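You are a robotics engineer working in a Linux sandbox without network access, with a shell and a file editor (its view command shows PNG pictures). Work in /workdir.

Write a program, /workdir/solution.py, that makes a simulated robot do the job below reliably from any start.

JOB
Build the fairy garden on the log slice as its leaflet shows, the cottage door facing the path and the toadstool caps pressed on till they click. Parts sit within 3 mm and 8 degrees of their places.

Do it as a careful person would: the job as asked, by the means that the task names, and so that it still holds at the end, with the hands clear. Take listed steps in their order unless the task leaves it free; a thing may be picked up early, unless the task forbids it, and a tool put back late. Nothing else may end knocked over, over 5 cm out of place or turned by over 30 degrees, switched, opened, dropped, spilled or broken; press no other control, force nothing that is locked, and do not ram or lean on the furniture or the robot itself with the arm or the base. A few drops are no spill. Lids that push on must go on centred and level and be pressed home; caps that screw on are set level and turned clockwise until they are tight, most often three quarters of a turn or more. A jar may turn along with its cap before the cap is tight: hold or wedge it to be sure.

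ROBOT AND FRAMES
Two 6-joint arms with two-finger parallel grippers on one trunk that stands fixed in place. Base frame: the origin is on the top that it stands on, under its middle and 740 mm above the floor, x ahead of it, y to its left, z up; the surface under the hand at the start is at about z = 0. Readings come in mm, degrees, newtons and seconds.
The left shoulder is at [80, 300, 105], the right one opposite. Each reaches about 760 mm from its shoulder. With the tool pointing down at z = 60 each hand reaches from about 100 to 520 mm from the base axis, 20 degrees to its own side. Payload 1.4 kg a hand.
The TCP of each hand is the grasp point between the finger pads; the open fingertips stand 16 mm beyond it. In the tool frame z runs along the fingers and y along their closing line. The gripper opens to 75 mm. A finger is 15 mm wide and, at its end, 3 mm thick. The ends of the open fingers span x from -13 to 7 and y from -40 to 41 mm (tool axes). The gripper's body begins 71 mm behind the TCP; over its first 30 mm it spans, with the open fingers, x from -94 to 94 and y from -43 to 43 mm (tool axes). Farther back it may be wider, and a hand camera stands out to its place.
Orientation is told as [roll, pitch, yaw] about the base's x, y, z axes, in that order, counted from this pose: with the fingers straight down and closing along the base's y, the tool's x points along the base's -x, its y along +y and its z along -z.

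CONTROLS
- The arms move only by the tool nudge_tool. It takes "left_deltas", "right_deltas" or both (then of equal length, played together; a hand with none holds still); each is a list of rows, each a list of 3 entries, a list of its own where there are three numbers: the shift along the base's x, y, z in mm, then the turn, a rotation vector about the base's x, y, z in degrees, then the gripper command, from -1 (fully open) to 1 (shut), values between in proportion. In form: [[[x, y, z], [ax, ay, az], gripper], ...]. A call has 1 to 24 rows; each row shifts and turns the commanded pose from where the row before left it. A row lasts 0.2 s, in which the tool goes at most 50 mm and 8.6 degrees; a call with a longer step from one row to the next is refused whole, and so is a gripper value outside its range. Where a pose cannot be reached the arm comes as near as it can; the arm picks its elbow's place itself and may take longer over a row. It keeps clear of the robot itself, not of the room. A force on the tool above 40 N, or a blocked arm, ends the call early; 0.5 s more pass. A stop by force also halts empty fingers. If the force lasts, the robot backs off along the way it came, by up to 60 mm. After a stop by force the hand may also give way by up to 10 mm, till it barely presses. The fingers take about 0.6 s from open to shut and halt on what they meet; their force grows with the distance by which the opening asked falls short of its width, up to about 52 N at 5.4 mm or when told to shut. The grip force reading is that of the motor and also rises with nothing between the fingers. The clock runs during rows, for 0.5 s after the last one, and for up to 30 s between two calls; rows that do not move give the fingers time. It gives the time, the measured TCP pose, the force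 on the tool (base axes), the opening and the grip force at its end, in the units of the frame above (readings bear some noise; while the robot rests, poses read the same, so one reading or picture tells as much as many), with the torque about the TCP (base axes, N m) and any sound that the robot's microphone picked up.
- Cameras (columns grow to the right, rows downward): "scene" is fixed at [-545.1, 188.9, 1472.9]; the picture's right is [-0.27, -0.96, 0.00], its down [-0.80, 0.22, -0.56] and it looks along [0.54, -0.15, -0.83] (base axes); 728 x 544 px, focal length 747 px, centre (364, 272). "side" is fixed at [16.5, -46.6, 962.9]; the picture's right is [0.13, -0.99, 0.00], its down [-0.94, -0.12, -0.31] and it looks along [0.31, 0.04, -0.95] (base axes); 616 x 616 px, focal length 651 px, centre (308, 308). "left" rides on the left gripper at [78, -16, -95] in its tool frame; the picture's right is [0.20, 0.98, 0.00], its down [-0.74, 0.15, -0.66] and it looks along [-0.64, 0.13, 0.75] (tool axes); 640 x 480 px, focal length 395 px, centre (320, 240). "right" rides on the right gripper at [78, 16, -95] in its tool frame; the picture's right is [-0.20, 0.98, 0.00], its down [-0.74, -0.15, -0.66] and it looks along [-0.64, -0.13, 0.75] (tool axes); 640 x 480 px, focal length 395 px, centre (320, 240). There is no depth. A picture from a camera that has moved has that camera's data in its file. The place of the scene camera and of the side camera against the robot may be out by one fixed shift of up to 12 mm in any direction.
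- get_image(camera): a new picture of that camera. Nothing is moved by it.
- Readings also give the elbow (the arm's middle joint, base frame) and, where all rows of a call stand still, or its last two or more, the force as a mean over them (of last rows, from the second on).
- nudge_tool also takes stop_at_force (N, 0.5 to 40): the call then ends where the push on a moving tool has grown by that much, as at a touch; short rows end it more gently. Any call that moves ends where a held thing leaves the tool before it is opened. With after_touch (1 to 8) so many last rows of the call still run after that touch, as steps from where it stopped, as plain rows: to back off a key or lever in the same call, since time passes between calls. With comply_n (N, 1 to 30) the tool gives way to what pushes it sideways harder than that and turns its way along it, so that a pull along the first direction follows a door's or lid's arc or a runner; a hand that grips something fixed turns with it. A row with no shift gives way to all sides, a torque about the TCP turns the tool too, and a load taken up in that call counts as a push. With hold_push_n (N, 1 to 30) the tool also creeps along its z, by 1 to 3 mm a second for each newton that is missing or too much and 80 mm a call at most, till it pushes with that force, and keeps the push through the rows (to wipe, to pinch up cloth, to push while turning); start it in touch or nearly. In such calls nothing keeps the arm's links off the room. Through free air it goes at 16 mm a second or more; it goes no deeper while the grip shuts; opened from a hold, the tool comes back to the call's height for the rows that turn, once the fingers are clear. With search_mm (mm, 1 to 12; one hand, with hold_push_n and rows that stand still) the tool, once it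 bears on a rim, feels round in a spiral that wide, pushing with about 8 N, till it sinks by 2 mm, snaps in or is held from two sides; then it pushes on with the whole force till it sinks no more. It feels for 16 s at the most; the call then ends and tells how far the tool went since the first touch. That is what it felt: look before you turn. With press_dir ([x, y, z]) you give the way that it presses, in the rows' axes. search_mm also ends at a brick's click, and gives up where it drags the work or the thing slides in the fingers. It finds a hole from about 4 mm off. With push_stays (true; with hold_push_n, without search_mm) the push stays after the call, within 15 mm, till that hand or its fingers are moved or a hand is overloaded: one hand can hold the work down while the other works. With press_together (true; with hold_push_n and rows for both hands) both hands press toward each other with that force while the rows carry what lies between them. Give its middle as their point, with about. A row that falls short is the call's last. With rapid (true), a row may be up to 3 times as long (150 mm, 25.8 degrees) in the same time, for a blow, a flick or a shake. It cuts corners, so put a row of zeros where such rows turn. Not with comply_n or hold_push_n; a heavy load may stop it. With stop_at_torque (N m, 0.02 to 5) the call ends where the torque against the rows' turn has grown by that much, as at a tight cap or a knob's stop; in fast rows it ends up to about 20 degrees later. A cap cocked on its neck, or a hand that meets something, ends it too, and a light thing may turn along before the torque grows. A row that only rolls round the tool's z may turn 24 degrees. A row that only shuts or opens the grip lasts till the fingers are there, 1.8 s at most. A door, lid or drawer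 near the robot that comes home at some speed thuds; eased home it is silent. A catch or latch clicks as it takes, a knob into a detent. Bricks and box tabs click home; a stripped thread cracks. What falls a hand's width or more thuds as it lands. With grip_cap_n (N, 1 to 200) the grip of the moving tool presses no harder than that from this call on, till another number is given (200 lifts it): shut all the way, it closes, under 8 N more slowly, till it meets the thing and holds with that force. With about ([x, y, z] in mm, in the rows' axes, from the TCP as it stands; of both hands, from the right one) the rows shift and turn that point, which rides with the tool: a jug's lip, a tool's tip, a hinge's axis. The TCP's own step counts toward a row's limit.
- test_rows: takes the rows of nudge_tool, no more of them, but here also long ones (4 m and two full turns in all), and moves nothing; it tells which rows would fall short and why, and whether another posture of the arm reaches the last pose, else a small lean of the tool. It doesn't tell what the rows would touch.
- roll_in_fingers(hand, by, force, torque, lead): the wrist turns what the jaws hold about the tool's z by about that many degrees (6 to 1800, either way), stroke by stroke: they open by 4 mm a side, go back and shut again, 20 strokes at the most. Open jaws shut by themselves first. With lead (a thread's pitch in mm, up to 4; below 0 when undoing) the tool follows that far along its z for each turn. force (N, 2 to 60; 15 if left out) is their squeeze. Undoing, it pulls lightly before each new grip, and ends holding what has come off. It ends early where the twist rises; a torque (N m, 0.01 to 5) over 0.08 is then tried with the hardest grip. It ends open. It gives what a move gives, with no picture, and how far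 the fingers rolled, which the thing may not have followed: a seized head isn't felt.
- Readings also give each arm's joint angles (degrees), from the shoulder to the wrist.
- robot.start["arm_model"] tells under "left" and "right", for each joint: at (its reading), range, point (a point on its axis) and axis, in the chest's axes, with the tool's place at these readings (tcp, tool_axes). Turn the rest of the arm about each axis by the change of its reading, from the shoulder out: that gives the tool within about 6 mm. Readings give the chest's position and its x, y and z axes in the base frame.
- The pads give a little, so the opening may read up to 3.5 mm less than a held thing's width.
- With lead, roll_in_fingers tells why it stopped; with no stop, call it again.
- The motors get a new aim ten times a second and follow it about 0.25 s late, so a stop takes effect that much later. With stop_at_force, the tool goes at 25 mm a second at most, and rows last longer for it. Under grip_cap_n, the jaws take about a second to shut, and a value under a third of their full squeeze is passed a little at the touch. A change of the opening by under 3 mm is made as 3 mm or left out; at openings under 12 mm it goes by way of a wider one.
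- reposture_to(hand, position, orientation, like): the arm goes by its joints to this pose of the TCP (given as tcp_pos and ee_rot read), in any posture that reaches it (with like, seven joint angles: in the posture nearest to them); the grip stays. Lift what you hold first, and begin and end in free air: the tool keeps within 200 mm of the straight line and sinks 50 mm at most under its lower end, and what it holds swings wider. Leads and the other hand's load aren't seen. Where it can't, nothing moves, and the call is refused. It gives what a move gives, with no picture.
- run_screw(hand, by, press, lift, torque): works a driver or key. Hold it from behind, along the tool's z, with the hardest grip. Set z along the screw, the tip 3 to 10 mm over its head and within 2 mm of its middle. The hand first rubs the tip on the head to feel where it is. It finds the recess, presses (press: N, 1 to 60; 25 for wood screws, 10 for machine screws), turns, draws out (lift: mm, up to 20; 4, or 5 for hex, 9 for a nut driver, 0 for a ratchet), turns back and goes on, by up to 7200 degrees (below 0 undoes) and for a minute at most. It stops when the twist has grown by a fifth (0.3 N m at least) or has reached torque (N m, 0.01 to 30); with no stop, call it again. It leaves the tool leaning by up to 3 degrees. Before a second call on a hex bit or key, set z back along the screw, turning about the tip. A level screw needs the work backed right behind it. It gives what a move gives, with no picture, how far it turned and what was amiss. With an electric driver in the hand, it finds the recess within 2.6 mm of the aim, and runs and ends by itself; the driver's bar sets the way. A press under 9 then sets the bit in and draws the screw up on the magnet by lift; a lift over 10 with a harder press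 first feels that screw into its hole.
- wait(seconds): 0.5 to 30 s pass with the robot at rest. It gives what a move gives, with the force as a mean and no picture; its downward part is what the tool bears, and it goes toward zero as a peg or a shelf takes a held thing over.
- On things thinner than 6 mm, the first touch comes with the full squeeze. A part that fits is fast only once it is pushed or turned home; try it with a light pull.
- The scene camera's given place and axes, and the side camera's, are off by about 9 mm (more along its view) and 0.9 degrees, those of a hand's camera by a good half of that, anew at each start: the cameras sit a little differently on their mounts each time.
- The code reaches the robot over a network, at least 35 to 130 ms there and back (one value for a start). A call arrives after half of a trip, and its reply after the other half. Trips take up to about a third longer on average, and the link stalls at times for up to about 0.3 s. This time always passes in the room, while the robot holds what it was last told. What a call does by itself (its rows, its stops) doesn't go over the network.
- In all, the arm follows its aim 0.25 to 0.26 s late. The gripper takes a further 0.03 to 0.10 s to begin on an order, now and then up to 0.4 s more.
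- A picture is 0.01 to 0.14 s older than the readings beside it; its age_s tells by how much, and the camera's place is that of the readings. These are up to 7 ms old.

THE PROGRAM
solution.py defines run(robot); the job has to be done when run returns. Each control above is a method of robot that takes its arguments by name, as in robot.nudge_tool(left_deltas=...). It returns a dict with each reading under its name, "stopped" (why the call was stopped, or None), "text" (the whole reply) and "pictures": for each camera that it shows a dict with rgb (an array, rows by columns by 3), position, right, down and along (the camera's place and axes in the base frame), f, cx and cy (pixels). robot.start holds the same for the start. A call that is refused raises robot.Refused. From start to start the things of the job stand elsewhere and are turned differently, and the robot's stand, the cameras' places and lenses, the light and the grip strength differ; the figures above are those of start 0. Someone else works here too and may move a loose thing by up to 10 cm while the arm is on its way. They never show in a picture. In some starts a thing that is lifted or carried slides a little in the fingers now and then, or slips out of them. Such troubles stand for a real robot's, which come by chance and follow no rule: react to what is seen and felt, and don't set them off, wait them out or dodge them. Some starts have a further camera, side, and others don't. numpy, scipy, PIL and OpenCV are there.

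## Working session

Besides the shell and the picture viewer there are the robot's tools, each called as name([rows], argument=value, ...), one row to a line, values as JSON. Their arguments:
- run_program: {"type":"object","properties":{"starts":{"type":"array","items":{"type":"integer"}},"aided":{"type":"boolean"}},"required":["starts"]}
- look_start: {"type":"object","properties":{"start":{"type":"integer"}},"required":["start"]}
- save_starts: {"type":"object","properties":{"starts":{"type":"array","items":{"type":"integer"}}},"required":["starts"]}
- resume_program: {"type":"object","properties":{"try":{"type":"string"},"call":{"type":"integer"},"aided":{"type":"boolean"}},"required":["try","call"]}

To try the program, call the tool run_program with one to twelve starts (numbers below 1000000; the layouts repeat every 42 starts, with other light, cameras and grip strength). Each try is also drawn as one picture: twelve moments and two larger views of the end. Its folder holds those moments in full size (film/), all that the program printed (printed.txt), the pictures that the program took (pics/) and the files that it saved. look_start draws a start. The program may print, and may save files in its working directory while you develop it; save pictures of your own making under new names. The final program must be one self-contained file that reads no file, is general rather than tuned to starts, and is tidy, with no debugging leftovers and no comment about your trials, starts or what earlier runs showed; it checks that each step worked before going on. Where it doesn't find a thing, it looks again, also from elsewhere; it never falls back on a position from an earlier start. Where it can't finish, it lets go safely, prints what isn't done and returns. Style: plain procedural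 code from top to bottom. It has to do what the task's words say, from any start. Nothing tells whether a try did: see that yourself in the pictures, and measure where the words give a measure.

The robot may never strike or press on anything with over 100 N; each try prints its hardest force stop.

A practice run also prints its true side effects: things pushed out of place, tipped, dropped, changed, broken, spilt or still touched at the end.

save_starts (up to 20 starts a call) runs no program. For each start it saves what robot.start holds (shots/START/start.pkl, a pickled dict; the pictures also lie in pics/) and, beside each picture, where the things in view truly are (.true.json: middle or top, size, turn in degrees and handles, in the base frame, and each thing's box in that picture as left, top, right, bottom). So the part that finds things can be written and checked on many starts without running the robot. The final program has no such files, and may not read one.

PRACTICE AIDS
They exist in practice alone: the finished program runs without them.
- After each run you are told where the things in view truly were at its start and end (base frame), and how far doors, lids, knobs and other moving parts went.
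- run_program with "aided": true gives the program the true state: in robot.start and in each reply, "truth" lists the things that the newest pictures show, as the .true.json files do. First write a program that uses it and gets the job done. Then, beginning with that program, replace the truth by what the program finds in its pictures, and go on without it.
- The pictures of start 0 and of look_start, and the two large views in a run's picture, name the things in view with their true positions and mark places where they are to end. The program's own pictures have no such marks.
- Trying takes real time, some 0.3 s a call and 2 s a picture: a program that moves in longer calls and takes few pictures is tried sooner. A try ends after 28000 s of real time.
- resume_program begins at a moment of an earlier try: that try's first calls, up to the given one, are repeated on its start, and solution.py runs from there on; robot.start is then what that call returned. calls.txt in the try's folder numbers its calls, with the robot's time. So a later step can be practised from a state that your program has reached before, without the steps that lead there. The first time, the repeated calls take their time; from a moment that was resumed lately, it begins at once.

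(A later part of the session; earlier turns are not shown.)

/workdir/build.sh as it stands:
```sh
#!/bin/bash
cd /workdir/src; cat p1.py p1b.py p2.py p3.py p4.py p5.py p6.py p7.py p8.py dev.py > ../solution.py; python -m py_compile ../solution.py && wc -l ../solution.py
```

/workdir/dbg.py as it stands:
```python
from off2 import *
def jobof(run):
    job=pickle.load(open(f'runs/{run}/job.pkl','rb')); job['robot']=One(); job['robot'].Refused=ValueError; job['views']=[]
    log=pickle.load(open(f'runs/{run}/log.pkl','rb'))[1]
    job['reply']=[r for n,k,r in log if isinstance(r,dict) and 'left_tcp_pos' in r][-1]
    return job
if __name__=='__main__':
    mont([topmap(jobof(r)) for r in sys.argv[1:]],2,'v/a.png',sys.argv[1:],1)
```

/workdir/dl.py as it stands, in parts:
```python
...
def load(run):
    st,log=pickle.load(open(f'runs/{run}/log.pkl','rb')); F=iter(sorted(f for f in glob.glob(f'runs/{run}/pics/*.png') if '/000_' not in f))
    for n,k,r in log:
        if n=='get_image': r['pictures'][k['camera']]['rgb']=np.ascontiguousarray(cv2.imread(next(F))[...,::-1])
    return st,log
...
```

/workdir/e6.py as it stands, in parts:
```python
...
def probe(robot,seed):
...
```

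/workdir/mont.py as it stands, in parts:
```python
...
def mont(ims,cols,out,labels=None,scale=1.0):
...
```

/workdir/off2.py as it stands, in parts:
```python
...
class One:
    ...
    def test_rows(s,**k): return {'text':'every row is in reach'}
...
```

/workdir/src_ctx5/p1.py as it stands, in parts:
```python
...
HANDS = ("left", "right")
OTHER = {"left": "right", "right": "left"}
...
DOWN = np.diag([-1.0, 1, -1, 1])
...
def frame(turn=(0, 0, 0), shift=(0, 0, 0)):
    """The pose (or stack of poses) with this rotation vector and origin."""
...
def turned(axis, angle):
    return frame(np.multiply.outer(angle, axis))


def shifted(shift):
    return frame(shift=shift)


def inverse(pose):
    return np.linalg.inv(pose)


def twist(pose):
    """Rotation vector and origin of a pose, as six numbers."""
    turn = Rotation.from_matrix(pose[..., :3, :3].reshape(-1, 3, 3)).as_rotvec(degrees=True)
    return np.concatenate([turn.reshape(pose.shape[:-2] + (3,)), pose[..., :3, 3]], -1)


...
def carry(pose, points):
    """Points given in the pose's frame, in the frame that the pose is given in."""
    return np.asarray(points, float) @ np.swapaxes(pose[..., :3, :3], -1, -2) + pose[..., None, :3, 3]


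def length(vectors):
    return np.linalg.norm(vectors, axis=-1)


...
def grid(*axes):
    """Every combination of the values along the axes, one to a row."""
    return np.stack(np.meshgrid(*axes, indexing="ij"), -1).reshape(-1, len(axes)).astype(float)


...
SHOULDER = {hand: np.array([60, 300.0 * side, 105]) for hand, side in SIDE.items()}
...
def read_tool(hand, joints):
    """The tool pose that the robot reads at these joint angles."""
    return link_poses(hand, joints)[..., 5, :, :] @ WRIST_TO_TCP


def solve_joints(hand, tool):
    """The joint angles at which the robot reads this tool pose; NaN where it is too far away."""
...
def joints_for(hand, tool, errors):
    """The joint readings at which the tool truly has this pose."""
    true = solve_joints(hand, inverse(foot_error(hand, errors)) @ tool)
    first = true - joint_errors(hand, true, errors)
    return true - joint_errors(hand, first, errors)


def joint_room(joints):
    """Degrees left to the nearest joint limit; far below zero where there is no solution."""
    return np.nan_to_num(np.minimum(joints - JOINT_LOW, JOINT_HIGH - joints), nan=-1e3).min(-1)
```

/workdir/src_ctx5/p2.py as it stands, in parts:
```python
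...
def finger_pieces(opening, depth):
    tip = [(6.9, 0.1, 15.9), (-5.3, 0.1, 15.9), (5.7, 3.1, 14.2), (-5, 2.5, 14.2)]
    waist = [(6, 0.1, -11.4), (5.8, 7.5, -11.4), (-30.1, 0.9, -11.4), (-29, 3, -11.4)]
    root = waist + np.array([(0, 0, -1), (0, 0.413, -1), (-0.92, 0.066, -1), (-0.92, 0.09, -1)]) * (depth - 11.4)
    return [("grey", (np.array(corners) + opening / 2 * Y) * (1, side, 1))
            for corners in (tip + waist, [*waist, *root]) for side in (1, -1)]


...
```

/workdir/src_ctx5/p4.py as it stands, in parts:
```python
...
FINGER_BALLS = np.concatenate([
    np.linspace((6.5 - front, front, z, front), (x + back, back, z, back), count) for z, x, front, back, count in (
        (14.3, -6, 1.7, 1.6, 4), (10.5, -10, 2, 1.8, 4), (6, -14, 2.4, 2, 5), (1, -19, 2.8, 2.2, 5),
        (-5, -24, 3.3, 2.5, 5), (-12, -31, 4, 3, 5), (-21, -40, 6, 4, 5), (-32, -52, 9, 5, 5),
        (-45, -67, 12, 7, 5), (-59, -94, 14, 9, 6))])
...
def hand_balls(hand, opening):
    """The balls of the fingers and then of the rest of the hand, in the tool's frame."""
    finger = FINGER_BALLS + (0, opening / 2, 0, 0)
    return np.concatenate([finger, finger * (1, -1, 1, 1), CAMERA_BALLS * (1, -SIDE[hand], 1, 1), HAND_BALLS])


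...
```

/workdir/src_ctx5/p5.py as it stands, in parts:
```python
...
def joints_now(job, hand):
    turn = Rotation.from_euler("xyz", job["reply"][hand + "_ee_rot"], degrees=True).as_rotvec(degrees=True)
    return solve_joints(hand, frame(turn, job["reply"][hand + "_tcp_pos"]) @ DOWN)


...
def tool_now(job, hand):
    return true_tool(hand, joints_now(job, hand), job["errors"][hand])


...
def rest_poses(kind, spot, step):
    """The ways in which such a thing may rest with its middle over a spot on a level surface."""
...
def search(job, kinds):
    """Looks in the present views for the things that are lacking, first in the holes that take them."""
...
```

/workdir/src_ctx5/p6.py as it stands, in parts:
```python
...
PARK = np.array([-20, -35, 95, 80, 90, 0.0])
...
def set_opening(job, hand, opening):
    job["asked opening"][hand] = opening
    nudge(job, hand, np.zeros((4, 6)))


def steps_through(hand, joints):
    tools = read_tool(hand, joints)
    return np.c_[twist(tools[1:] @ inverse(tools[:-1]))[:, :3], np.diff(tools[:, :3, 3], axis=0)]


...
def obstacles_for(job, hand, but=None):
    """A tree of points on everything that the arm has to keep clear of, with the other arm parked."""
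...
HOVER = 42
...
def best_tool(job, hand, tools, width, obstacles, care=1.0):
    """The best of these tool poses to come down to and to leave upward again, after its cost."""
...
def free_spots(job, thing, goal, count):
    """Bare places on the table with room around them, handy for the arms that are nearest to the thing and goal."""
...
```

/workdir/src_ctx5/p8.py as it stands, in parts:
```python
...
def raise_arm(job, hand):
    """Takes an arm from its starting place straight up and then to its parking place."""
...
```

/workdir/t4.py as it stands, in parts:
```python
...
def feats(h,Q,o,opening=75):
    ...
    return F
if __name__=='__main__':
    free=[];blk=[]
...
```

```bash
cd /workdir && cat > t5.py <<'E'
from t4 import *
from dbg import jobof
def low(h,q,op):
    T=read_tool(h,q); P=carry(T,np.concatenate([c for _,c in finger_pieces(op,62)])); return P[np.argsort(P[:,2])[:1]].round(),T[:3,3].round()
for run in ('015_start1','015_start3','009_start6','010_start4'):
    st,log=pickle.load(open(f'runs/{run}/log.pkl','rb')); job={}
    for n,k,r in log:
        if isinstance(r,dict) and any('out of reach' in x and 'body' in r[x] for x in r):
            h='right' if 'right_deltas' in k else 'left'
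            job['reply']=r; q=joints_now(job,h); print(run,h,q.round(),*low(h,q,r[h+'_grip_width']),len(k[h+'_deltas']),np.round(np.sum([x[0] for x in k[h+'_deltas']],0)))
print()
for h,Q,t,o in D:
    if 'short' in t:
        k=int(re.search(r'row (\d+)',t)[1])-1; F=feats(h,Q[k:k+1],o); m=min((float(v[0]),n) for n,v in F.items())
        if m[0]>9: print(h,Q[k].round(),*low(h,Q[k],75),round(m[0]),m[1],t.split('row')[2][:60])
print()
L=[]
for h,Q,t,o in D:
    k=int(re.search(r'row (\d+)',t)[1])-1 if 'short' in t else 24
    if k: L.append(low(h,Q[k-1],75)[0][0])
L=np.array(L); print(L[np.argsort(L[:,2])[:25]].tolist())
E
python t5.py
```

```text
015_start1 right [ 91.  27.  85.  43.  72. -36.] [[ -4. 140.  57.]] [ 23. 160.  76.] 6 [ -6.   3. -28.]
015_start1 right [ 90.  22.  93.  34.  67. -36.] [[ -4. 139.  57.]] [ 24. 158.  75.] 6 [ -3.  -2. -33.]
015_start1 right [ 88.  19. 101.  24.  63. -36.] [[ -6. 140.  57.]] [ 23. 158.  75.] 6 [ -1.   0. -31.]
015_start1 right [ 87.  17. 108.  15.  60. -34.] [[ -9. 139.  53.]] [ 22. 156.  70.] 6 [ -1.   0. -33.]
015_start3 right [-76. -13. 133.  77.  81.  28.] [[ 155. -387.   59.]] [ 127. -380.   77.] 6 [  0.   0. -29.]
009_start6 left [ 55. -25. 134.  58.  90.  -1.] [[131. 151.  58.]] [156. 163.  75.] 8 [  -5.    1. -154.]
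009_start6 left [ 55. -25. 134.  58.  90.  -1.] [[132. 151.  58.]] [156. 163.  75.] 1 [ -0.   2. -10.]
009_start6 left [ 55. -25. 134.  58.  90.  -1.] [[132. 151.  58.]] [156. 163.  75.] 1 [ -1.   1. -10.]
009_start6 left [ 55. -25. 134.  58.  90.  -1.] [[132. 151.  58.]] [156. 163.  75.] 1 [ -1.   1. -10.]
009_start6 left [ 55. -25. 134.  58.  90.  -1.] [[131. 151.  58.]] [156. 163.  75.] 1 [ -1.   1. -10.]
009_start6 left [ 55. -25. 134.  58.  90.  -1.] [[131. 151.  58.]] [156. 163.  75.] 1 [ -1.   1. -10.]
009_start6 left [ 55. -25. 134.  58.  90.  -1.] [[131. 151.  58.]] [156. 163.  75.] 6 [ -1.   1. -55.]
009_start6 left [ 55. -25. 134.  58.  90.  -1.] [[131. 151.  58.]] [156. 163.  75.] 6 [ -1.   1. -55.]
009_start6 left [ 55. -25. 134.  58.  90.  -1.] [[131. 151.  58.]] [156. 163.  75.] 6 [ -1.   1. -55.]
009_start6 left [ 55. -25. 134.  58.  90.  -1.] [[131. 151.  58.]] [156. 163.  75.] 6 [ -1.   1. -55.]
009_start6 left [ 55. -25. 134.  58.  90.  -1.] [[131. 151.  58.]] [156. 163.  75.] 6 [ -1.   1. -55.]
009_start6 left [ 55. -25. 135.  58.  90.  -1.] [[154. 166.  57.]] [156. 163.  74.] 1 [-0.  1. -9.]
010_start4 right [ 95. -30. 137.  55.  79. -24.] [[  63. -108.   58.]] [  31. -126.   77.] 5 [  1.   0. -46.]
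010_start4 right [ 95. -30. 137.  55.  79. -24.] [[  63. -108.   58.]] [  31. -126.   77.] 3 [  1.   0. -20.]
010_start4 right [ 95. -30. 137.  55.  79. -24.] [[  63. -108.   58.]] [  31. -126.   77.] 3 [  1.   0. -20.]

left [ 83. -19. 133.  69.  90.  32.] [[ 27. 139.  54.]] [ 53. 166.  71.] 44 fing-ownfoot  20: the arm would meet the robot's body; short by 9.0 mm an
right [100.  22.  63.  44. 104. -14.] [[ -8. 216. 220.]] [ 23. 212. 248.] 32 fing-oarm  19: the arm would meet the other arm; short by 6.0 mm and 1
left [  89.   28.  104.   17.   99. -105.] [[ 143. -170.   -3.]] [ 137. -194.   30.] 37 fing-ofoot  23: the arm would meet the robot's body; short by 11.0 mm a
right [-73.   1. 131.  69.  88.  33.] [[ 156. -419.   16.]] [ 123. -410.   39.] 43 fing-ownfoot  17: the arm would meet the robot's body; short by 10.0 mm a
left [142. -39. 167.  25. 128. -61.] [[ 31. 123.  -2.]] [ 23. 105.  36.] 28 wrist-ownfoot  20: the arm would meet the robot's body; short by 7.0 mm an
right [ 92. -26. 146.  58. 103.  35.] [[  36. -160.    8.]] [  67. -176.   31.] 17 cam-ownfoot  21: the arm would meet the robot's body; short by 8.0 mm an
right [101.  26.  63.  45. 102.  -5.] [[-37. 219. 192.]] [ -3. 215. 215.] 17 fing-oarm  21: the arm would meet the other arm; short by 21.0 mm and 
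left [-42.  -1. 136.  70.  89.  16.] [[164. 329.  17.]] [136. 350.  38.] 12 cam-ownupper  21: the arm would meet the robot's body; short by 6.0 mm an
left [-72. -17. 134.  69. 101.  40.] [[131. 431.  38.]] [ 97. 425.  62.] 44 fing-ownfoot  16: the arm would meet the robot's body; short by 9.0 mm an
right [ 77. -11. 134.  68. 100.  77.] [[  77. -117.   15.]] [  81. -150.   40.] 42 fing-ownfoot  16: the arm would meet the robot's body; short by 7.0 mm an
right [ 20. -62. 148.  58.  83. -47.] [[ 174. -248.   59.]] [ 199. -263.   89.] 9 cam-ownfoot  17: the arm would meet the robot's body; short by 4.0 mm an
left [ 94. -30. 150.  51.  88.  75.] [[  5. 183.   2.]] [  0. 148.  24.] 34 fing-ownfoot  22: the arm would meet the robot's body; short by 13.0 mm a
left [105.  31.  58.  60. 114. -61.] [[  23. -181.  170.]] [  35. -201.  206.] 12 fing-oarm  21: the arm would meet the other arm; short by 4.0 mm and 1
right [-64. -16. 141.  67.  86. -38.] [[  76. -426.   16.]] [  88. -394.   39.] 12 cam-ownupper  22: the arm would meet the robot's body; short by 6.0 mm an
right [ 89.  12. 125.  -9. 104.  53.] [[ 90. 146.  17.]] [ 70. 158.  50.] 19 cam-mastfoot  20: the arm would meet the robot's body; short by 4.0 mm an
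right [ 24.  -6. 135.  77.  91.  85.] [[ 169. -211.   13.]] [ 143. -220.   44.] 19 fing-ownfoot  21: the arm would meet the robot's body; short by 4.0 mm an
right [ 73. -71. 162.  43.  66.  34.] [[  38. -142.   32.]] [  18. -135.   69.] 20 cam-ownfoot  23: the arm would meet the robot's body; short by 4.0 mm an
right [91. 28. 86. 34. 80. -9.] [[ 63. 194.  50.]] [ 28. 182.  69.] 19 cam-pole  22: the arm would meet the robot's body; short by 17.0 mm a
left [ 82. -16. 142.  54.  93. -36.] [[ 78. 174.   8.]] [112. 160.  25.] 18 cam-ownfoot  22: the arm would meet the robot's body; short by 5.0 mm an
right [114. -30. 151.  43.  89. -61.] [[  25. -160.   -5.]] [  24. -127.   20.] 38 wrist-pole  23: the arm would meet the robot's body; short by 5.0 mm an
right [110. -59. 170.  25. 108.  65.] [[  24. -118.  -13.]] [   5. -105.   22.] 12 wrist-ownfoot  22: the arm would meet the robot's body; short by 6.0 mm an
left [104.  31.  51.  56. 116.   5.] [[ -27. -224.  207.]] [   3. -212.  232.] 11 fing-oarm  22: the arm would meet the other arm; short by 19.0 mm and 

[[205.0, 250.0, -20.0], [135.0, 457.0, -17.0], [223.0, -364.0, -17.0], [99.0, -79.0, -13.0], [177.0, -451.0, -13.0], [119.0, 101.0, -11.0], [95.0, 19.0, -10.0], [168.0, -168.0, -9.0], [30.0, -114.0, -7.0], [344.0, -76.0, -6.0], [82.0, 7.0, -6.0], [-37.0, -141.0, -6.0], [316.0, -159.0, -5.0], [260.0, -65.0, -5.0], [276.0, -297.0, -4.0], [296.0, -37.0, -4.0], [65.0, 518.0, -4.0], [281.0, 167.0, -4.0], [109.0, -13.0, -3.0], [245.0, 273.0, -2.0], [27.0, -156.0, -2.0], [139.0, 450.0, -1.0], [127.0, 447.0, -1.0], [234.0, -461.0, 0.0], [301.0, -102.0, -0.0]]
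```

```bash
cd /workdir && cat > t5.py <<'E'
from t4 import *
import matplotlib; matplotlib.use('Agg'); import matplotlib.pyplot as plt
def pts(h,Q,op=75):
    T=read_tool(h,Q); P=carry(T,hand_balls(h,op)[:2*len(FINGER_BALLS),:3]); P[...,1]=abs(P[...,1])-300; P[...,0]-=60; return P
Fr=[];Bl=[]
for h,Q,t,o in D:
    k=int(re.search(r'row (\d+)',t)[1])-1 if 'short' in t else 24
    Fr.append(pts(h,Q[:k]).reshape(-1,3))
    if k<24:
        F=feats(h,Q[k:k+1],o); m=min((float(v[0]),n) for n,v in F.items() if 'foot' not in n or 'cam' in n or 'mast' in n)
        if m[0]>3 and 'other' not in t.split(';')[0]: Bl.append((pts(h,Q[k]),pts(h,Q[k-1])))
Fr=np.concatenate(Fr); Fr=Fr[(abs(Fr[:,0])<130)&(abs(Fr[:,1])<190)&(Fr[:,2]<110)]
fig,A=plt.subplots(1,3,figsize=(16,7))
for a,(z0,z1) in zip(A,((-30,25),(25,55),(55,90))):
    s=Fr[(Fr[:,2]>z0)&(Fr[:,2]<z1)]; a.plot(s[:,0],s[:,1],'g.',ms=2); a.set_title(f'{z0}..{z1}'); a.set_aspect(1); a.grid(); a.set_xlim(-130,130); a.set_ylim(-190,190)
    for P,_ in Bl:
        s=P[(P[:,2]>z0)&(P[:,2]<z1)]; a.plot(s[:,0],s[:,1],'r.',ms=3)
plt.tight_layout(); plt.savefig('v/a.png',dpi=70); print(len(Bl))
E
python t5.py
```

```text
Traceback (most recent call last):
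  File "/workdir/t5.py", line 2, in <module>
    import matplotlib; matplotlib.use('Agg'); import matplotlib.pyplot as plt
    ^^^^^^^^^^^^^^^^^
ModuleNotFoundError: No module named 'matplotlib'
```

View /workdir/v/a.png

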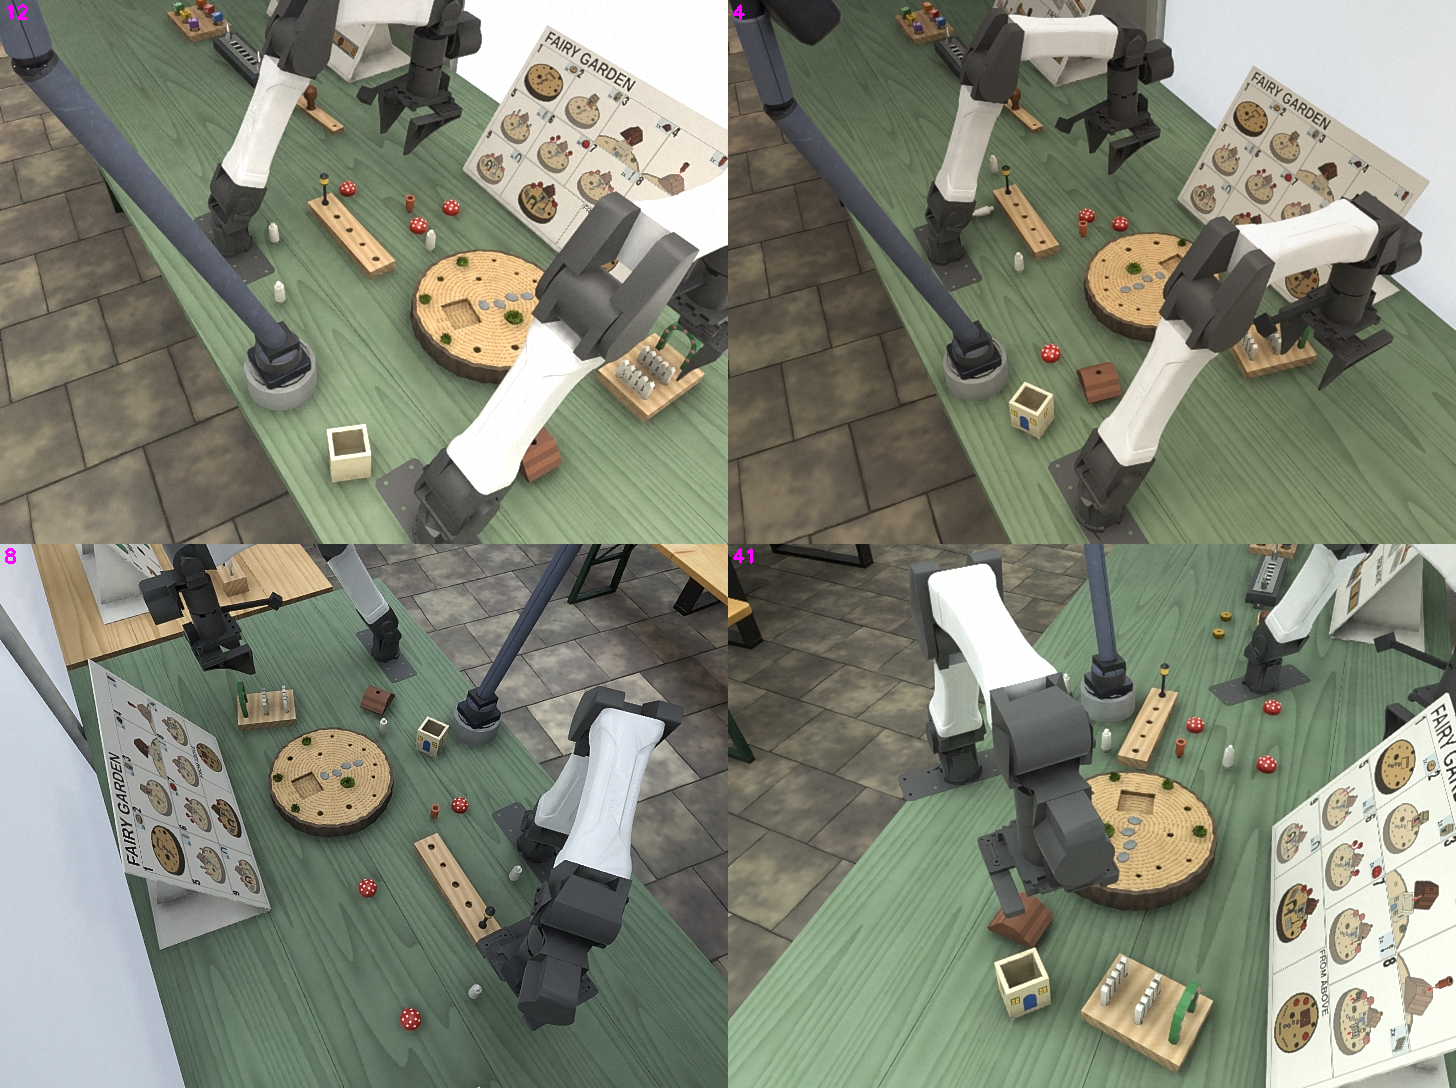

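```bash
cd /workdir && python - <<'E'
s=open('t5.py').read().replace("import matplotlib; matplotlib.use('Agg'); import matplotlib.pyplot as plt\n","")
s=s[:s.index('fig,A')]+'''ims=[]
for z0,z1 in ((-30,25),(25,55),(55,90)):
    im=np.full((760,520,3),255,np.uint8)
    for x in range(-100,101,50): im[:,(x+130)*2]=200
    for y in range(-150,151,50): im[(y+190)*2]=200
    for P,c in [(Fr,(0,160,0))]+[(P,(255,0,0)) for P,_ in Bl]:
        for p in P[(P[:,2]>z0)&(P[:,2]<z1)]: cv2.circle(im,(int((p[0]+130)*2),int((p[1]+190)*2)),1,c,-1)
    ims.append(im)
mont(ims,3,'v/a.png',['<25','25-55','55-90'],.8); print(len(Bl))
'''
open('t5.py','w').write(s)
E
python t5.py
```

```text
40
```

View /workdir/v/a.png

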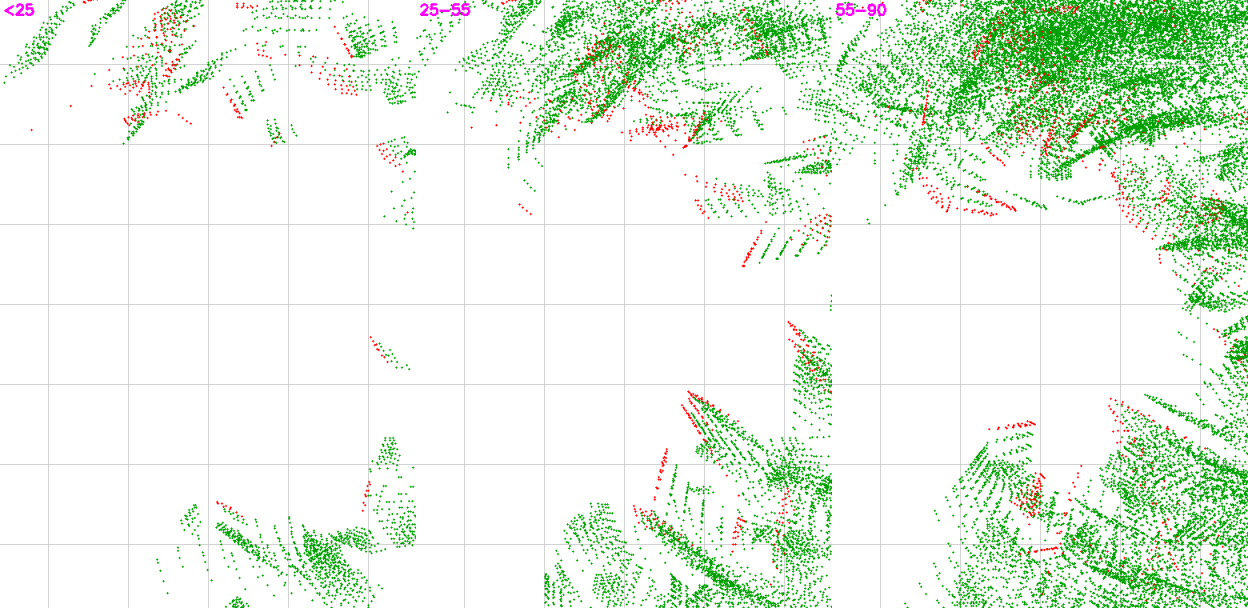

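```bash
cd /workdir && cat > src/x2.py <<'E'

import pickle,re,time
def say(*a): pass
def run(robot):
    job={"robot":robot,"reply":robot.start,"clicks":0,"asked opening":{h:75 for h in HANDS}}
    for h in HANDS: raise_arm(job,h)
    rng=np.random.default_rng(int(abs(robot.start['left_tcp_pos'][0])*10)); D=[]
    for real in (75,30):
        for h in HANDS: set_opening(job,h,real)
        for k in range(700):
            h=HANDS[k%2]; own=k%6<4; foot=SHOULDER[h if own else OTHER[h]]*(1,1,0)
            while True:
                a=rng.uniform(-120,120); r=rng.uniform(50,170); p=foot+(r*np.cos(np.radians(a)),r*np.sin(np.radians(a)),rng.uniform(5,20))
                T=frame(rng.uniform(-180,180)*Z,p)@turned(Y,rng.uniform(-65,65))@DOWN
                Q=solve_joints(h,shifted(np.outer(np.linspace(110,0,12),Z))@T)
                if joint_room(Q).min()>2 and np.ptp(Q,axis=0).max()<60: break
            q0=joints_now(job,h); mid=np.where([0,1,1,1,1,0],PARK,Q[0])
            Q=np.concatenate([np.linspace(q0,mid,5),np.linspace(mid,Q[0],9)[1:],Q[1:]])
            for g in ([-1,1] if k<40 else [1-real/37.5]):
                rows=[[s[3:].tolist(),s[:3].tolist(),g] for s in steps_through(h,Q)]
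                try: t=robot.test_rows(**{h+'_deltas':rows})['text']
                except robot.Refused as e: continue
                D.append((h,Q[1:],t,joints_now(job,OTHER[h]),real,g,own))
        pickle.dump(D,open('probe.pkl','wb'))
E
cd src; cat p1.py p1b.py p2.py p3.py p4.py p5.py p6.py p7.py p8.py x2.py > ../solution.py; cd ..; python -m py_compile solution.py
```

```text
(no output)
```

run_program(starts=[5,7])

```text
start 5: the program ran to its end; ended at 95 s after 1488 calls; force stops 0; side effects: none; picture: runs/016_start5/film.png
truly, at the start (base frame, mm): log slice middle [292.0, 32.0, 23.0], turned -94.0 degrees; fairy cottage middle [458.0, -337.0, 30.0], turned -35.0 degrees; cottage roof middle [219.0, -319.0, 19.0], turned 66.0 degrees; chimney pot middle [305.0, 271.0, 17.0], turned -112.0 degrees; toy lantern middle [246.0, 373.0, 49.0], turned -91.0 degrees; toadstool stem middle [175.0, 202.0, 24.0], turned 175.0 degrees; toadstool stem middle [402.0, 279.0, 24.0], turned -13.0 degrees; toadstool stem middle [393.0, 196.0, 24.0], turned -40.0 degrees; picket fence middle [312.0, -178.0, 31.0], turned -103.0 degrees; picket fence middle [355.0, -187.0, 31.0], turned -103.0 degrees; rose arch middle [398.0, -197.0, 50.0], turned -103.0 degrees; toadstool cap middle [483.0, 379.0, 10.0], turned 20.0 degrees; toadstool cap middle [138.0, 441.0, 10.0], turned -165.0 degrees; toadstool cap middle [260.0, 512.0, 10.0], turned -87.0 degrees; fence holder middle [355.0, -187.0, 10.0], turned -103.0 degrees; peg holder middle [244.0, 289.0, 10.0], turned -91.0 degrees
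truly, at the end (base frame, mm): log slice middle [292.0, 32.0, 23.0], turned -94.0 degrees; fairy cottage middle [458.0, -337.0, 30.0], turned -35.0 degrees; cottage roof middle [219.0, -319.0, 19.0], turned 66.0 degrees; chimney pot middle [305.0, 271.0, 17.0], turned -112.0 degrees; toy lantern middle [246.0, 373.0, 49.0], turned -91.0 degrees; toadstool stem middle [175.0, 202.0, 24.0], turned 175.0 degrees; toadstool stem middle [402.0, 279.0, 24.0], turned -13.0 degrees; toadstool stem middle [393.0, 196.0, 24.0], turned -40.0 degrees; picket fence middle [312.0, -178.0, 31.0], turned -103.0 degrees; picket fence middle [355.0, -187.0, 31.0], turned -103.0 degrees; rose arch middle [398.0, -197.0, 50.0], turned -103.0 degrees; toadstool cap middle [483.0, 379.0, 10.0], turned 20.0 degrees; toadstool cap middle [138.0, 441.0, 10.0], turned -165.0 degrees; toadstool cap middle [260.0, 512.0, 10.0], turned -87.0 degrees; peg holder middle [244.0, 289.0, 10.0], turned -91.0 degrees; fence holder middle [355.0, -187.0, 10.0], turned -103.0 degrees

start 7: the program ran to its end; ended at 197 s after 1488 calls; force stops 0; side effects: none; picture: runs/016_start7/film.png
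truly, at the start (base frame, mm): log slice middle [366.0, -70.0, 23.0], turned -94.0 degrees; fairy cottage middle [188.0, -284.0, 30.0], turned -79.0 degrees; cottage roof middle [226.0, -388.0, 19.0], turned 151.0 degrees; chimney pot middle [299.0, 133.0, 17.0], turned 100.0 degrees; toy lantern middle [243.0, 326.0, 49.0], turned -94.0 degrees; toadstool stem middle [428.0, 205.0, 24.0], turned 65.0 degrees; toadstool stem middle [411.0, 247.0, 24.0], turned -123.0 degrees; toadstool stem middle [382.0, 160.0, 24.0], turned -117.0 degrees; picket fence middle [401.0, -312.0, 31.0], turned -79.0 degrees; picket fence middle [444.0, -303.0, 31.0], turned -79.0 degrees; rose arch middle [487.0, -294.0, 50.0], turned -79.0 degrees; toadstool cap middle [167.0, -87.0, 10.0], turned -122.0 degrees; toadstool cap middle [149.0, 16.0, 10.0], turned -168.0 degrees; toadstool cap middle [285.0, 416.0, 10.0], turned -106.0 degrees; fence holder middle [444.0, -303.0, 10.0], turned -79.0 degrees; peg holder middle [237.0, 242.0, 10.0], turned -94.0 degrees
truly, at the end (base frame, mm): log slice middle [366.0, -70.0, 23.0], turned -94.0 degrees; fairy cottage middle [188.0, -284.0, 30.0], turned -79.0 degrees; cottage roof middle [226.0, -388.0, 19.0], turned 151.0 degrees; chimney pot middle [299.0, 133.0, 17.0], turned 100.0 degrees; toy lantern middle [243.0, 326.0, 49.0], turned -94.0 degrees; toadstool stem middle [428.0, 205.0, 24.0], turned 65.0 degrees; toadstool stem middle [411.0, 247.0, 24.0], turned -123.0 degrees; toadstool stem middle [382.0, 160.0, 24.0], turned -117.0 degrees; picket fence middle [401.0, -312.0, 31.0], turned -79.0 degrees; picket fence middle [444.0, -303.0, 31.0], turned -79.0 degrees; rose arch middle [487.0, -294.0, 50.0], turned -79.0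 degrees; toadstool cap middle [167.0, -87.0, 10.0], turned -122.0 degrees; toadstool cap middle [149.0, 16.0, 10.0], turned -168.0 degrees; toadstool cap middle [285.0, 416.0, 10.0], turned -106.0 degrees; peg holder middle [237.0, 242.0, 10.0], turned -94.0 degrees; thumb nut middle [292.0, 570.0, 7.0], turned -90.0 degrees
```

```bash
cd /workdir && ./build.sh; cat > t6.py <<'E'
from t4 import *
D2=[d for s in (5,7) for d in pickle.load(open(f'runs/016_start{s}/probe.pkl','rb'))]
def parse(t):
    if 'short' not in t: return 24,0
    return int(re.search(r'row (\d+)',t)[1])-1,float(re.search(r'short by ([\d.]+)',t)[1])
if __name__=='__main__':
    same=[(parse(a[2]),parse(b[2])) for a,b in zip(D2,D2[1:]) if a[1] is not b[1] and np.allclose(a[1],b[1])]
    print(len(same),sum(a==b for a,b in same),[x for x in same if x[0]!=x[1]][:10])
    import collections
    print(collections.Counter((d[6],d[4],min(parse(d[2])[0]//12,2),re.sub(r'[\d.]+','',d[2].split(':')[2].split(';')[0]) if 'short' in d[2] else '') for d in D2))
    ims=[]
    for real in (75,30):
      for z0,z1 in ((-30,20),(20,45),(45,70)):
        im=np.full((760,520,3),255,np.uint8)
        for x in range(-100,101,50): im[:,(x+130)*2]=200
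        for y in range(-150,151,50): im[(y+190)*2]=200
        for h,Q,t,o,rl,g,own in D2:
            k,s=parse(t)
            if rl!=real or k<13: continue
            T=read_tool(h,Q[min(k,23)]); T[2,3]+=s
            P=carry(T,hand_balls(h,real)[:2*len(FINGER_BALLS),:3]); P[...,1]=abs(P[...,1])-300; P[...,0]-=60
            for p in P[(P[:,2]>z0)&(P[:,2]<z1)]: cv2.circle(im,(int((p[0]+130)*2),int((p[1]+190)*2)),1,(255,0,0) if k<24 else (0,160,0),-1)
        ims.append(im)
    mont(ims,3,'v/a.png',['75 <20','20-45','45-70','30 <20','20-45','45-70'],.6)
E
python t6.py
```

```text
1693 ../solution.py
160 160 []
Counter({(True, 75, 1, " the arm would meet the robot's body"): 587, (True, 30, 1, " the arm would meet the robot's body"): 441, (True, 30, 2, ''): 413, (True, 75, 2, ''): 220, (True, 75, 0, " the arm would meet the robot's body"): 185, (False, 30, 2, ''): 144, (True, 30, 0, " the arm would meet the robot's body"): 138, (False, 75, 0, ' the arm would meet the other arm'): 136, (False, 75, 1, " the arm would meet the robot's body"): 114, (False, 30, 0, ' the arm would meet the other arm'): 114, (False, 75, 0, " the arm would meet the robot's body"): 109, (False, 30, 1, " the arm would meet the robot's body"): 105, (False, 75, 2, ''): 90, (False, 30, 0, " the arm would meet the robot's body"): 90, (False, 75, 1, ' the arm would meet the other arm'): 39, (False, 30, 1, ' the arm would meet the other arm'): 35})Traceback (most recent call last):
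  File "/workdir/t6.py", line 20, in <module>
    T=read_tool(h,Q[min(k,23)]); T[2,3]+=s
                  ~^^^^^^^^^^^
IndexError: index 23 is out of bounds for axis 0 with size 23
```

View /workdir/v/a.png

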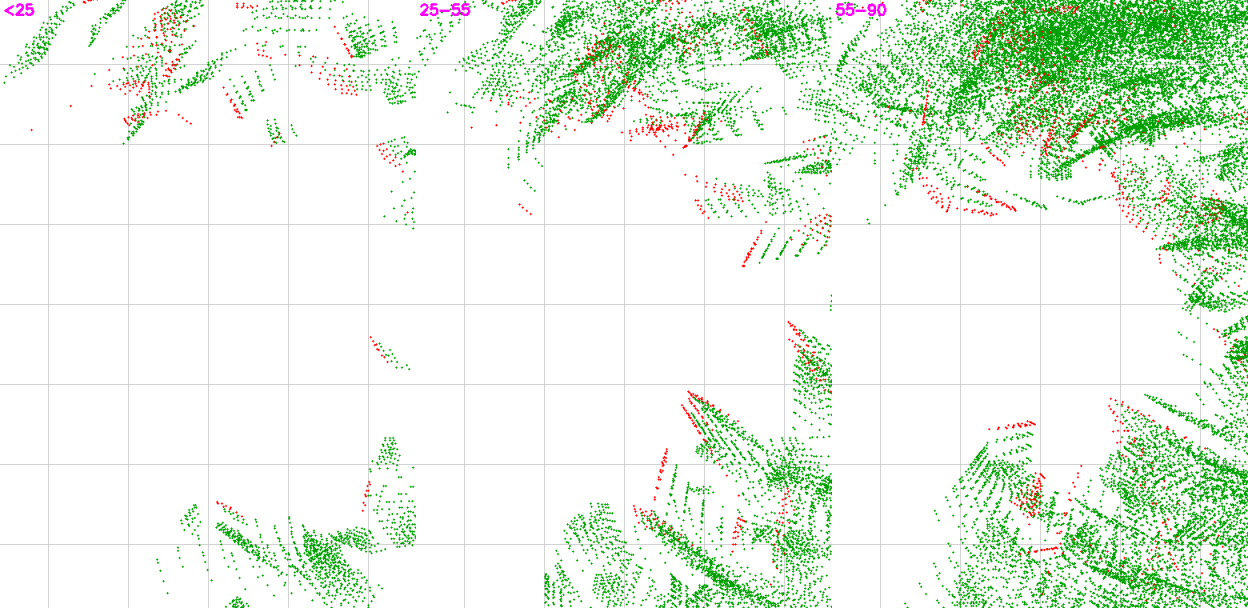

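```bash
cd /workdir && sed -i 's/return 24,0/return 23,0/; s/min(k,23)/min(k,22)/; s/if k<24 else/if k<23 else/; s/or k<13/or k<12/' t6.py && python - <<'E'
s=open('/workdir/t6.py').read()
s=s.replace("(255,0,0) if k<23 else (0,160,0)","(0,160,0)").replace("for z0,z1 in ((-30,20),(20,45),(45,70))","for z0,z1 in ((-30,15),(15,35),(35,55),(55,70))").replace("mont(ims,3,'v/a.png',['75 <20','20-45','45-70','30 <20','20-45','45-70'],.6)","mont(ims,4,'v/a.png',['<15','15-35','35-55','55-70']*2,.6)")
open('/workdir/t6.py','w').write(s)
E
python t6.py >/dev/null && echo ok
```

```text
ok
```

View /workdir/v/a.png

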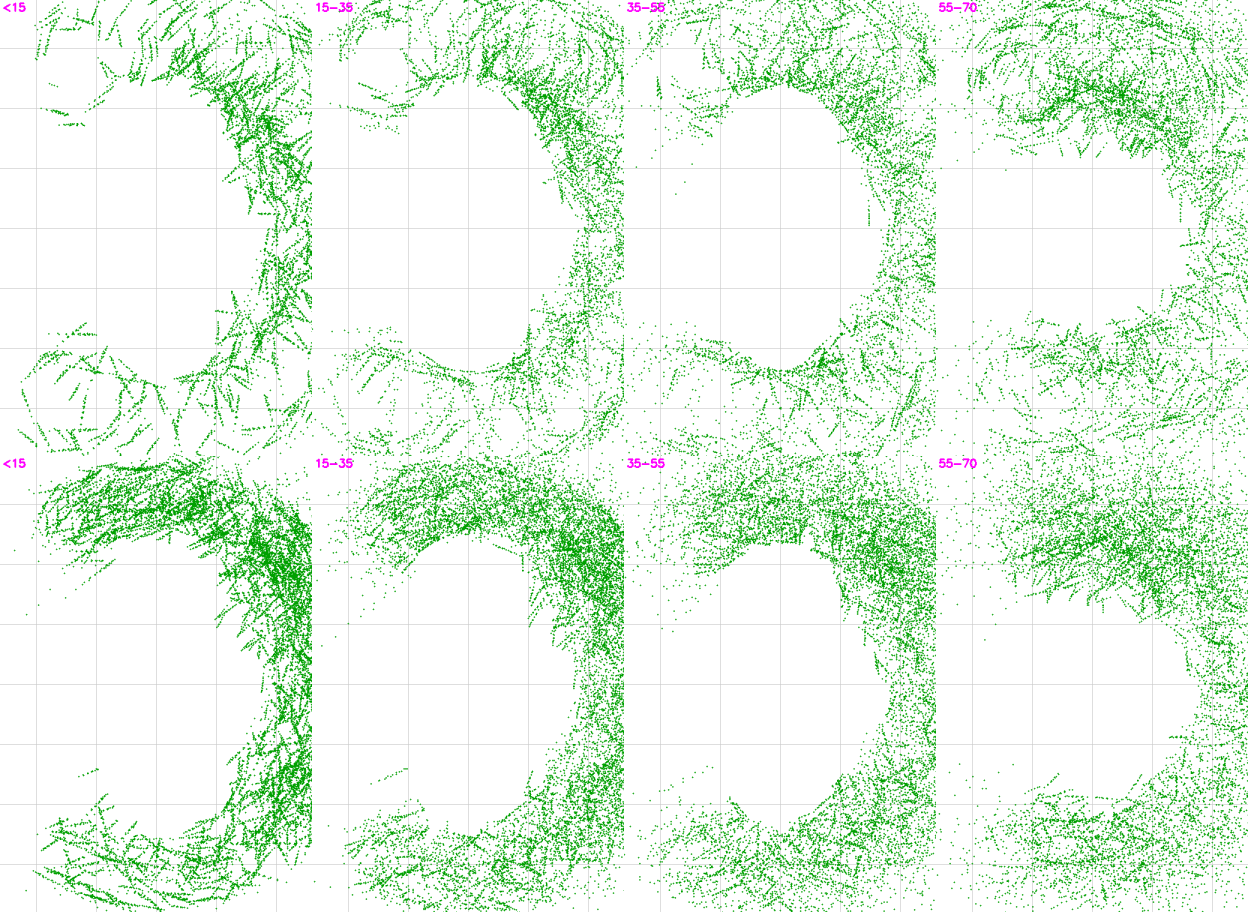

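```bash
cd /workdir && cat > t7.py <<'E'
from t6 import *
import t4
from scipy.optimize import least_squares
B=[]
for h,Q,t,o,rl,g,own in D2:
    k,s=parse(t)
    if 12<=k<23:
        T=read_tool(h,Q[k]); T[2,3]+=s; q=solve_joints(h,T); B.append((h,q,o,rl,'other' in t))
F=[feats(h,q[None],o,rl) for h,q,o,rl,_ in B]; K=list(F[0]); M=np.array([[v[0] for v in f.values()] for f in F])
def fp(h,q,rl):
    b=hand_balls(h,rl); P=carry(read_tool(h,q),b[:,:3]); P[:,1]=abs(P[:,1])-300; P[:,0]-=60; return np.c_[P,b[:,3]]
P=np.array([fp(h,q,rl) for h,q,o,rl,_ in B])
def cap(x): return (length(np.stack([P[...,0]-x[0],np.maximum(abs(P[...,1])-x[1],0),P[...,2]-x[2]],-1))-P[...,3]-x[3])
sel=M.min(1)>12
x=least_squares(lambda x:cap(x).min(1)[sel],[0,75,15,48],loss='cauchy',f_scale=1.5).x; print(x,sel.sum(),np.percentile(cap(x).min(1)[sel],[1,5,25,50,75,95,99]))
g=cap(x).min(1); M=np.c_[M,g]; K+=['capsule']
off=np.zeros(len(K))
for it in range(5):
    j=(M-off).argmin(1)
    for i in range(len(K)):
        if (j==i).sum()>5: off[i]=np.median(M[j==i,i])
for i,k in enumerate(K):
    if (j==i).sum()>3: print('%16s'%k,(j==i).sum(),np.percentile(M[j==i,i],[0,5,25,50,75,95,100]).round())
E
python t7.py
```

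```text
[ 0.   70.84 29.44 50.15] 537 [-18.54 -14.66  -4.89  -0.24   2.23  25.19  56.55]
    fing-ownfoot 213 [ 2.  4.  7.  9. 12. 15. 17.]
      fing-ofoot 62 [ 1.  4.  6.  8. 10. 13. 15.]
     cam-ownfoot 113 [-11. -10.  -7.  -5.  -2.   2.   4.]
    cam-ownupper 224 [-17. -14. -10.  -5.  -2.   2.   6.]
    cam-mastfoot 16 [-9. -9. -7. -6. -3.  2.  5.]
    hand-ownfoot 43 [-1.  0.  5.  7.  9. 14. 15.]
      wrist-pole 5 [-15. -15. -12. -11. -11. -11. -11.]
      wrist-oarm 13 [-11.  -9.  -2.   1.   4.   7.   7.]
       fore-pole 7 [-11. -10.  -8.  -7.  -0.   1.   1.]
         capsule 617 [-30. -16.  -7.  -1.   1.   4.  10.]
```

```bash
cd /workdir && cat >> t7.py <<'E'
A=[]
for h,Q,t,o,rl,g,own in D2:
    k,s=parse(t)
    if k>=12:
        T=read_tool(h,Q[min(k,22)]); T[2,3]+=s; b=carry(T,np.concatenate([c for _,c in finger_pieces(rl,62)])); b[:,1]=abs(abs(b[:,1])-300); b[:,0]=abs(b[:,0]-60); A.append(b)
A=np.concatenate(A)
print('   ',*['%3d'%x for x in range(0,90,6)])
for y in range(30,140,6): print('%3d'%y,*['%3d'%min(A[(A[:,0]//6==x//6)&(A[:,1]//6==y//6),2].min(initial=99),99) for x in range(0,90,6)])
E
python t7.py | tail -20
```

```text
      0   6  12  18  24  30  36  42  48  54  60  66  72  78  84
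 30  99  99  99  99  99  99  99  99  99  67  28  11   0  -1 -10
 36  99  99  99  99  99  99  99  99  91   0  -9  -2   1  -7  -9
 42  99  86  99  99  99  99  99  99  10  61  -7   0 -27  -7  -5
 48  86  76  99  99  99  99  64  60   2   0  -1  -7 -28  -9  -9
 54  70  68  70  71  71  67  61  58   0   1  -1  -6   2  -2  -9
 60  59  58  70  60  61  58  58  57  23  25  -8 -10  -7  -9 -11
 66  59  59  62  59  59  58  58   3   5  -7  -4  -7  -7  -6  -8
 72  58  61  60  58  58  58  58  41   8  -2  -5  -3 -10  -5  -7
 78  58  58  58  59  58  58  57  34   5  -3  -1  -4  -7  -8 -18
 84  58  58  58  58  59  58  55  37  -8  -6  -9  -6  -9  -3 -10
 90  60  59  58  58  59  48  -5  -4 -10  -8  -9  -8 -10  -8  -7
 96  58  57  57  58  52   3  -7  -8  -9   0 -11   2  -3  -7  -7
102  57  57  58  41   1  -3  -9  -9  -2  -6  -8 -10  -8  -9  -8
108  54  39  -5  29   1   1  -7 -11  -8 -10  -9  -6  -6  -9  -8
114   1   0  -4   1   0  -8  -5  -8 -10  -7  -9 -11  -6 -11 -11
120  -4  -9 -10  -9  -5  -7  -6 -11 -11  -9 -12 -10 -11  -9  -9
126  -8  -5  -5 -10  -6  -9  -9  -8  -8  -9 -11 -10 -10 -10 -10
132  -6  -6  -8  -7 -10  -9  -4  -5  -7  -8 -11  -8  -9  -9 -10
138  -9 -12  -2  -5  -7  -9 -10  -5  -7 -11  -8 -10  -9  -6  -8
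```

```bash
cd /workdir; grep -n "SETBACK\|=====\| plan\|travel" runs/015_start2/say.txt | tail -22 | cut -c1-220; grep -n "SETBACK\|=====\| plan\|travel" runs/015_start1/say.txt | head -14 | cut -c1-220; cat > t3.py <<'E'
from dbg import *
job=jobof('015_start2'); load=job['load']; hand=load['hand']; print(twist(load['pose']),hand, joints_now(job,hand))
kind,pose='stem',tool_now(job,hand)@load['pose']
spots=list(free_spots(job, {"kind": kind, "pose": pose}, pose, 3)); print(spots)
poses=np.array([rest for spot in spots for rest in rest_poses(kind, spot, 15)])
tools=poses@inverse(load['pose']); ob=obstacles_for(job,hand)
joints = joints_for(hand, shifted(np.outer((0, 14, HOVER), Z))[:, None] @ tools, job["errors"][hand])
room = joint_room(joints).min(0); print((room>3).sum(),(abs(tools[:, 2, 1]) < 0.12).sum(),len(poses))
able = np.flatnonzero((room > 3) & (abs(tools[:, 2, 1]) < 0.12) & (np.ptp(joints, axis=0).max(1) < 35)); print(able)
print(best_tool(job,hand,tools,16,ob,.5))
E
python t3.py
```

```text
258:393 472s travel right [[-5.0, 11.0, 97.0, 53.0, 90.0, 7.0]]
262:397 481s SETBACK the slice isn't where it was
263:399 483s travel right [[14.0, 8.0, 90.0, 77.0, 108.0, -107.0]]
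264:404 492s travel right [[-21.0, 16.0, 83.0, 80.0, 73.0, 85.0]]
265:410 505s travel right [[-36.0, -8.0, 118.0, 57.0, 54.0, 102.0]]
270:413 509s ====== stem (76, 52, 27, 0)
271:414 509s travel right [[-95.0, 34.0, 85.0, 67.0, 52.0, 67.0]]
275:423 523s ====== stem (76, 52, 27, 0)
276:423 523s plan [170.43, -684.1, 16.54] right 2.13 16 -16.25 True
277:425 525s travel right [[-88.0, 26.0, 89.0, 61.0, 72.0, 78.0]]
283:439 539s travel right [[-74.0, 19.0, 90.0, 63.0, 64.0, 47.0], [-17.0, 13.0, 99.0, 59.0, 48.0, -77.0]]
303:457 567s SETBACK the slice isn't where it was
304:459 569s travel right [[-30.0, 1.0, 101.0, 69.0, 62.0, 92.0]]
305:464 580s travel right [[18.0, -7.0, 97.0, 75.0, 113.0, -112.0]]
306:470 594s travel right [[15.0, 16.0, 82.0, 81.0, 109.0, -62.0]]
313:473 599s ====== stem (76, 52, 27, 0)
314:473 599s SETBACK the stem can't be put there as it is held
315:474 599s travel right [[22.0, 2.0, 102.0, 69.0, 118.0, -82.0]]
316:478 603s travel right [[-24.0, 5.0, 89.0, 78.0, 68.0, 102.0]]
317:484 616s travel right [[-35.0, -17.0, 128.0, 46.0, 55.0, 86.0]]
322:487 620s ====== stem (76, 52, 27, 0)
323:487 620s SETBACK the stem can't be put there as it is held
1:4 9s ====== cottage (0, 52, 28, 0)
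2:5 9s travel left [[-10.0, -40.0, 90.0, 85.0, 75.0, 80.0]]
3:44 62s travel left [[-20.0, -35.0, 95.0, 80.0, 90.0, 0.0]]
4:46 67s travel right [[-10.0, -40.0, 90.0, 85.0, 75.0, 80.0]]
54:81 116s ====== cottage (0, 52, 28, 0)
56:92 116s travel right [[-15.0, -31.0, 89.0, 80.0, 90.0, -100.0], [93.0, -28.0, 109.0, 82.0, 82.0, -95.0], [98.0, -40.0, 131.0, 73.0, 70.0, -89.0]]
58:98 156s plan [-13.66, -137.59, 30.05] right 2.63 50 -3.0 True
59:142 158s SETBACK the right arm found no free way
60:144 164s travel right [[115.0, -42.0, 123.0, 81.0, 86.0, -106.0]]
61:166 168s travel right [[80.0, -26.0, 111.0, 75.0, 95.0, -62.0], [-20.0, -31.0, 86.0, 85.0, 90.0, 0.0], [-20.0, -35.0, 95.0, 80.0, 90.0, 0.0]]
62:171 183s travel left [[77.0, 3.0, 94.0, 63.0, 60.0, 111.0]]
63:176 190s travel left [[75.0, 26.0, 77.0, 73.0, 55.0, 86.0]]
68:179 193s ====== cottage (0, 52, 28, 0)
70:179 193s plan [-13.66, -137.59, 30.05] right 2.82 50 -3.0 True
[ 41.11 -97.95 -31.46  23.25   0.1   18.42] right [-35.56 -16.98 128.43  46.29  54.68  85.82]
[array([  70., -630.,    0.]), array([ 170., -580.,    0.]), array([300., -40.,   0.])]
1 3 75
[50]
(np.float64(inf), array([[ -0.17,  -0.71,   0.68, 291.39],
       [ -0.18,   0.7 ,   0.69, -48.56],
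       [ -0.97,  -0.01,  -0.25,  27.07],
       [  0.  ,   0.  ,   0.  ,   1.  ]]))
```

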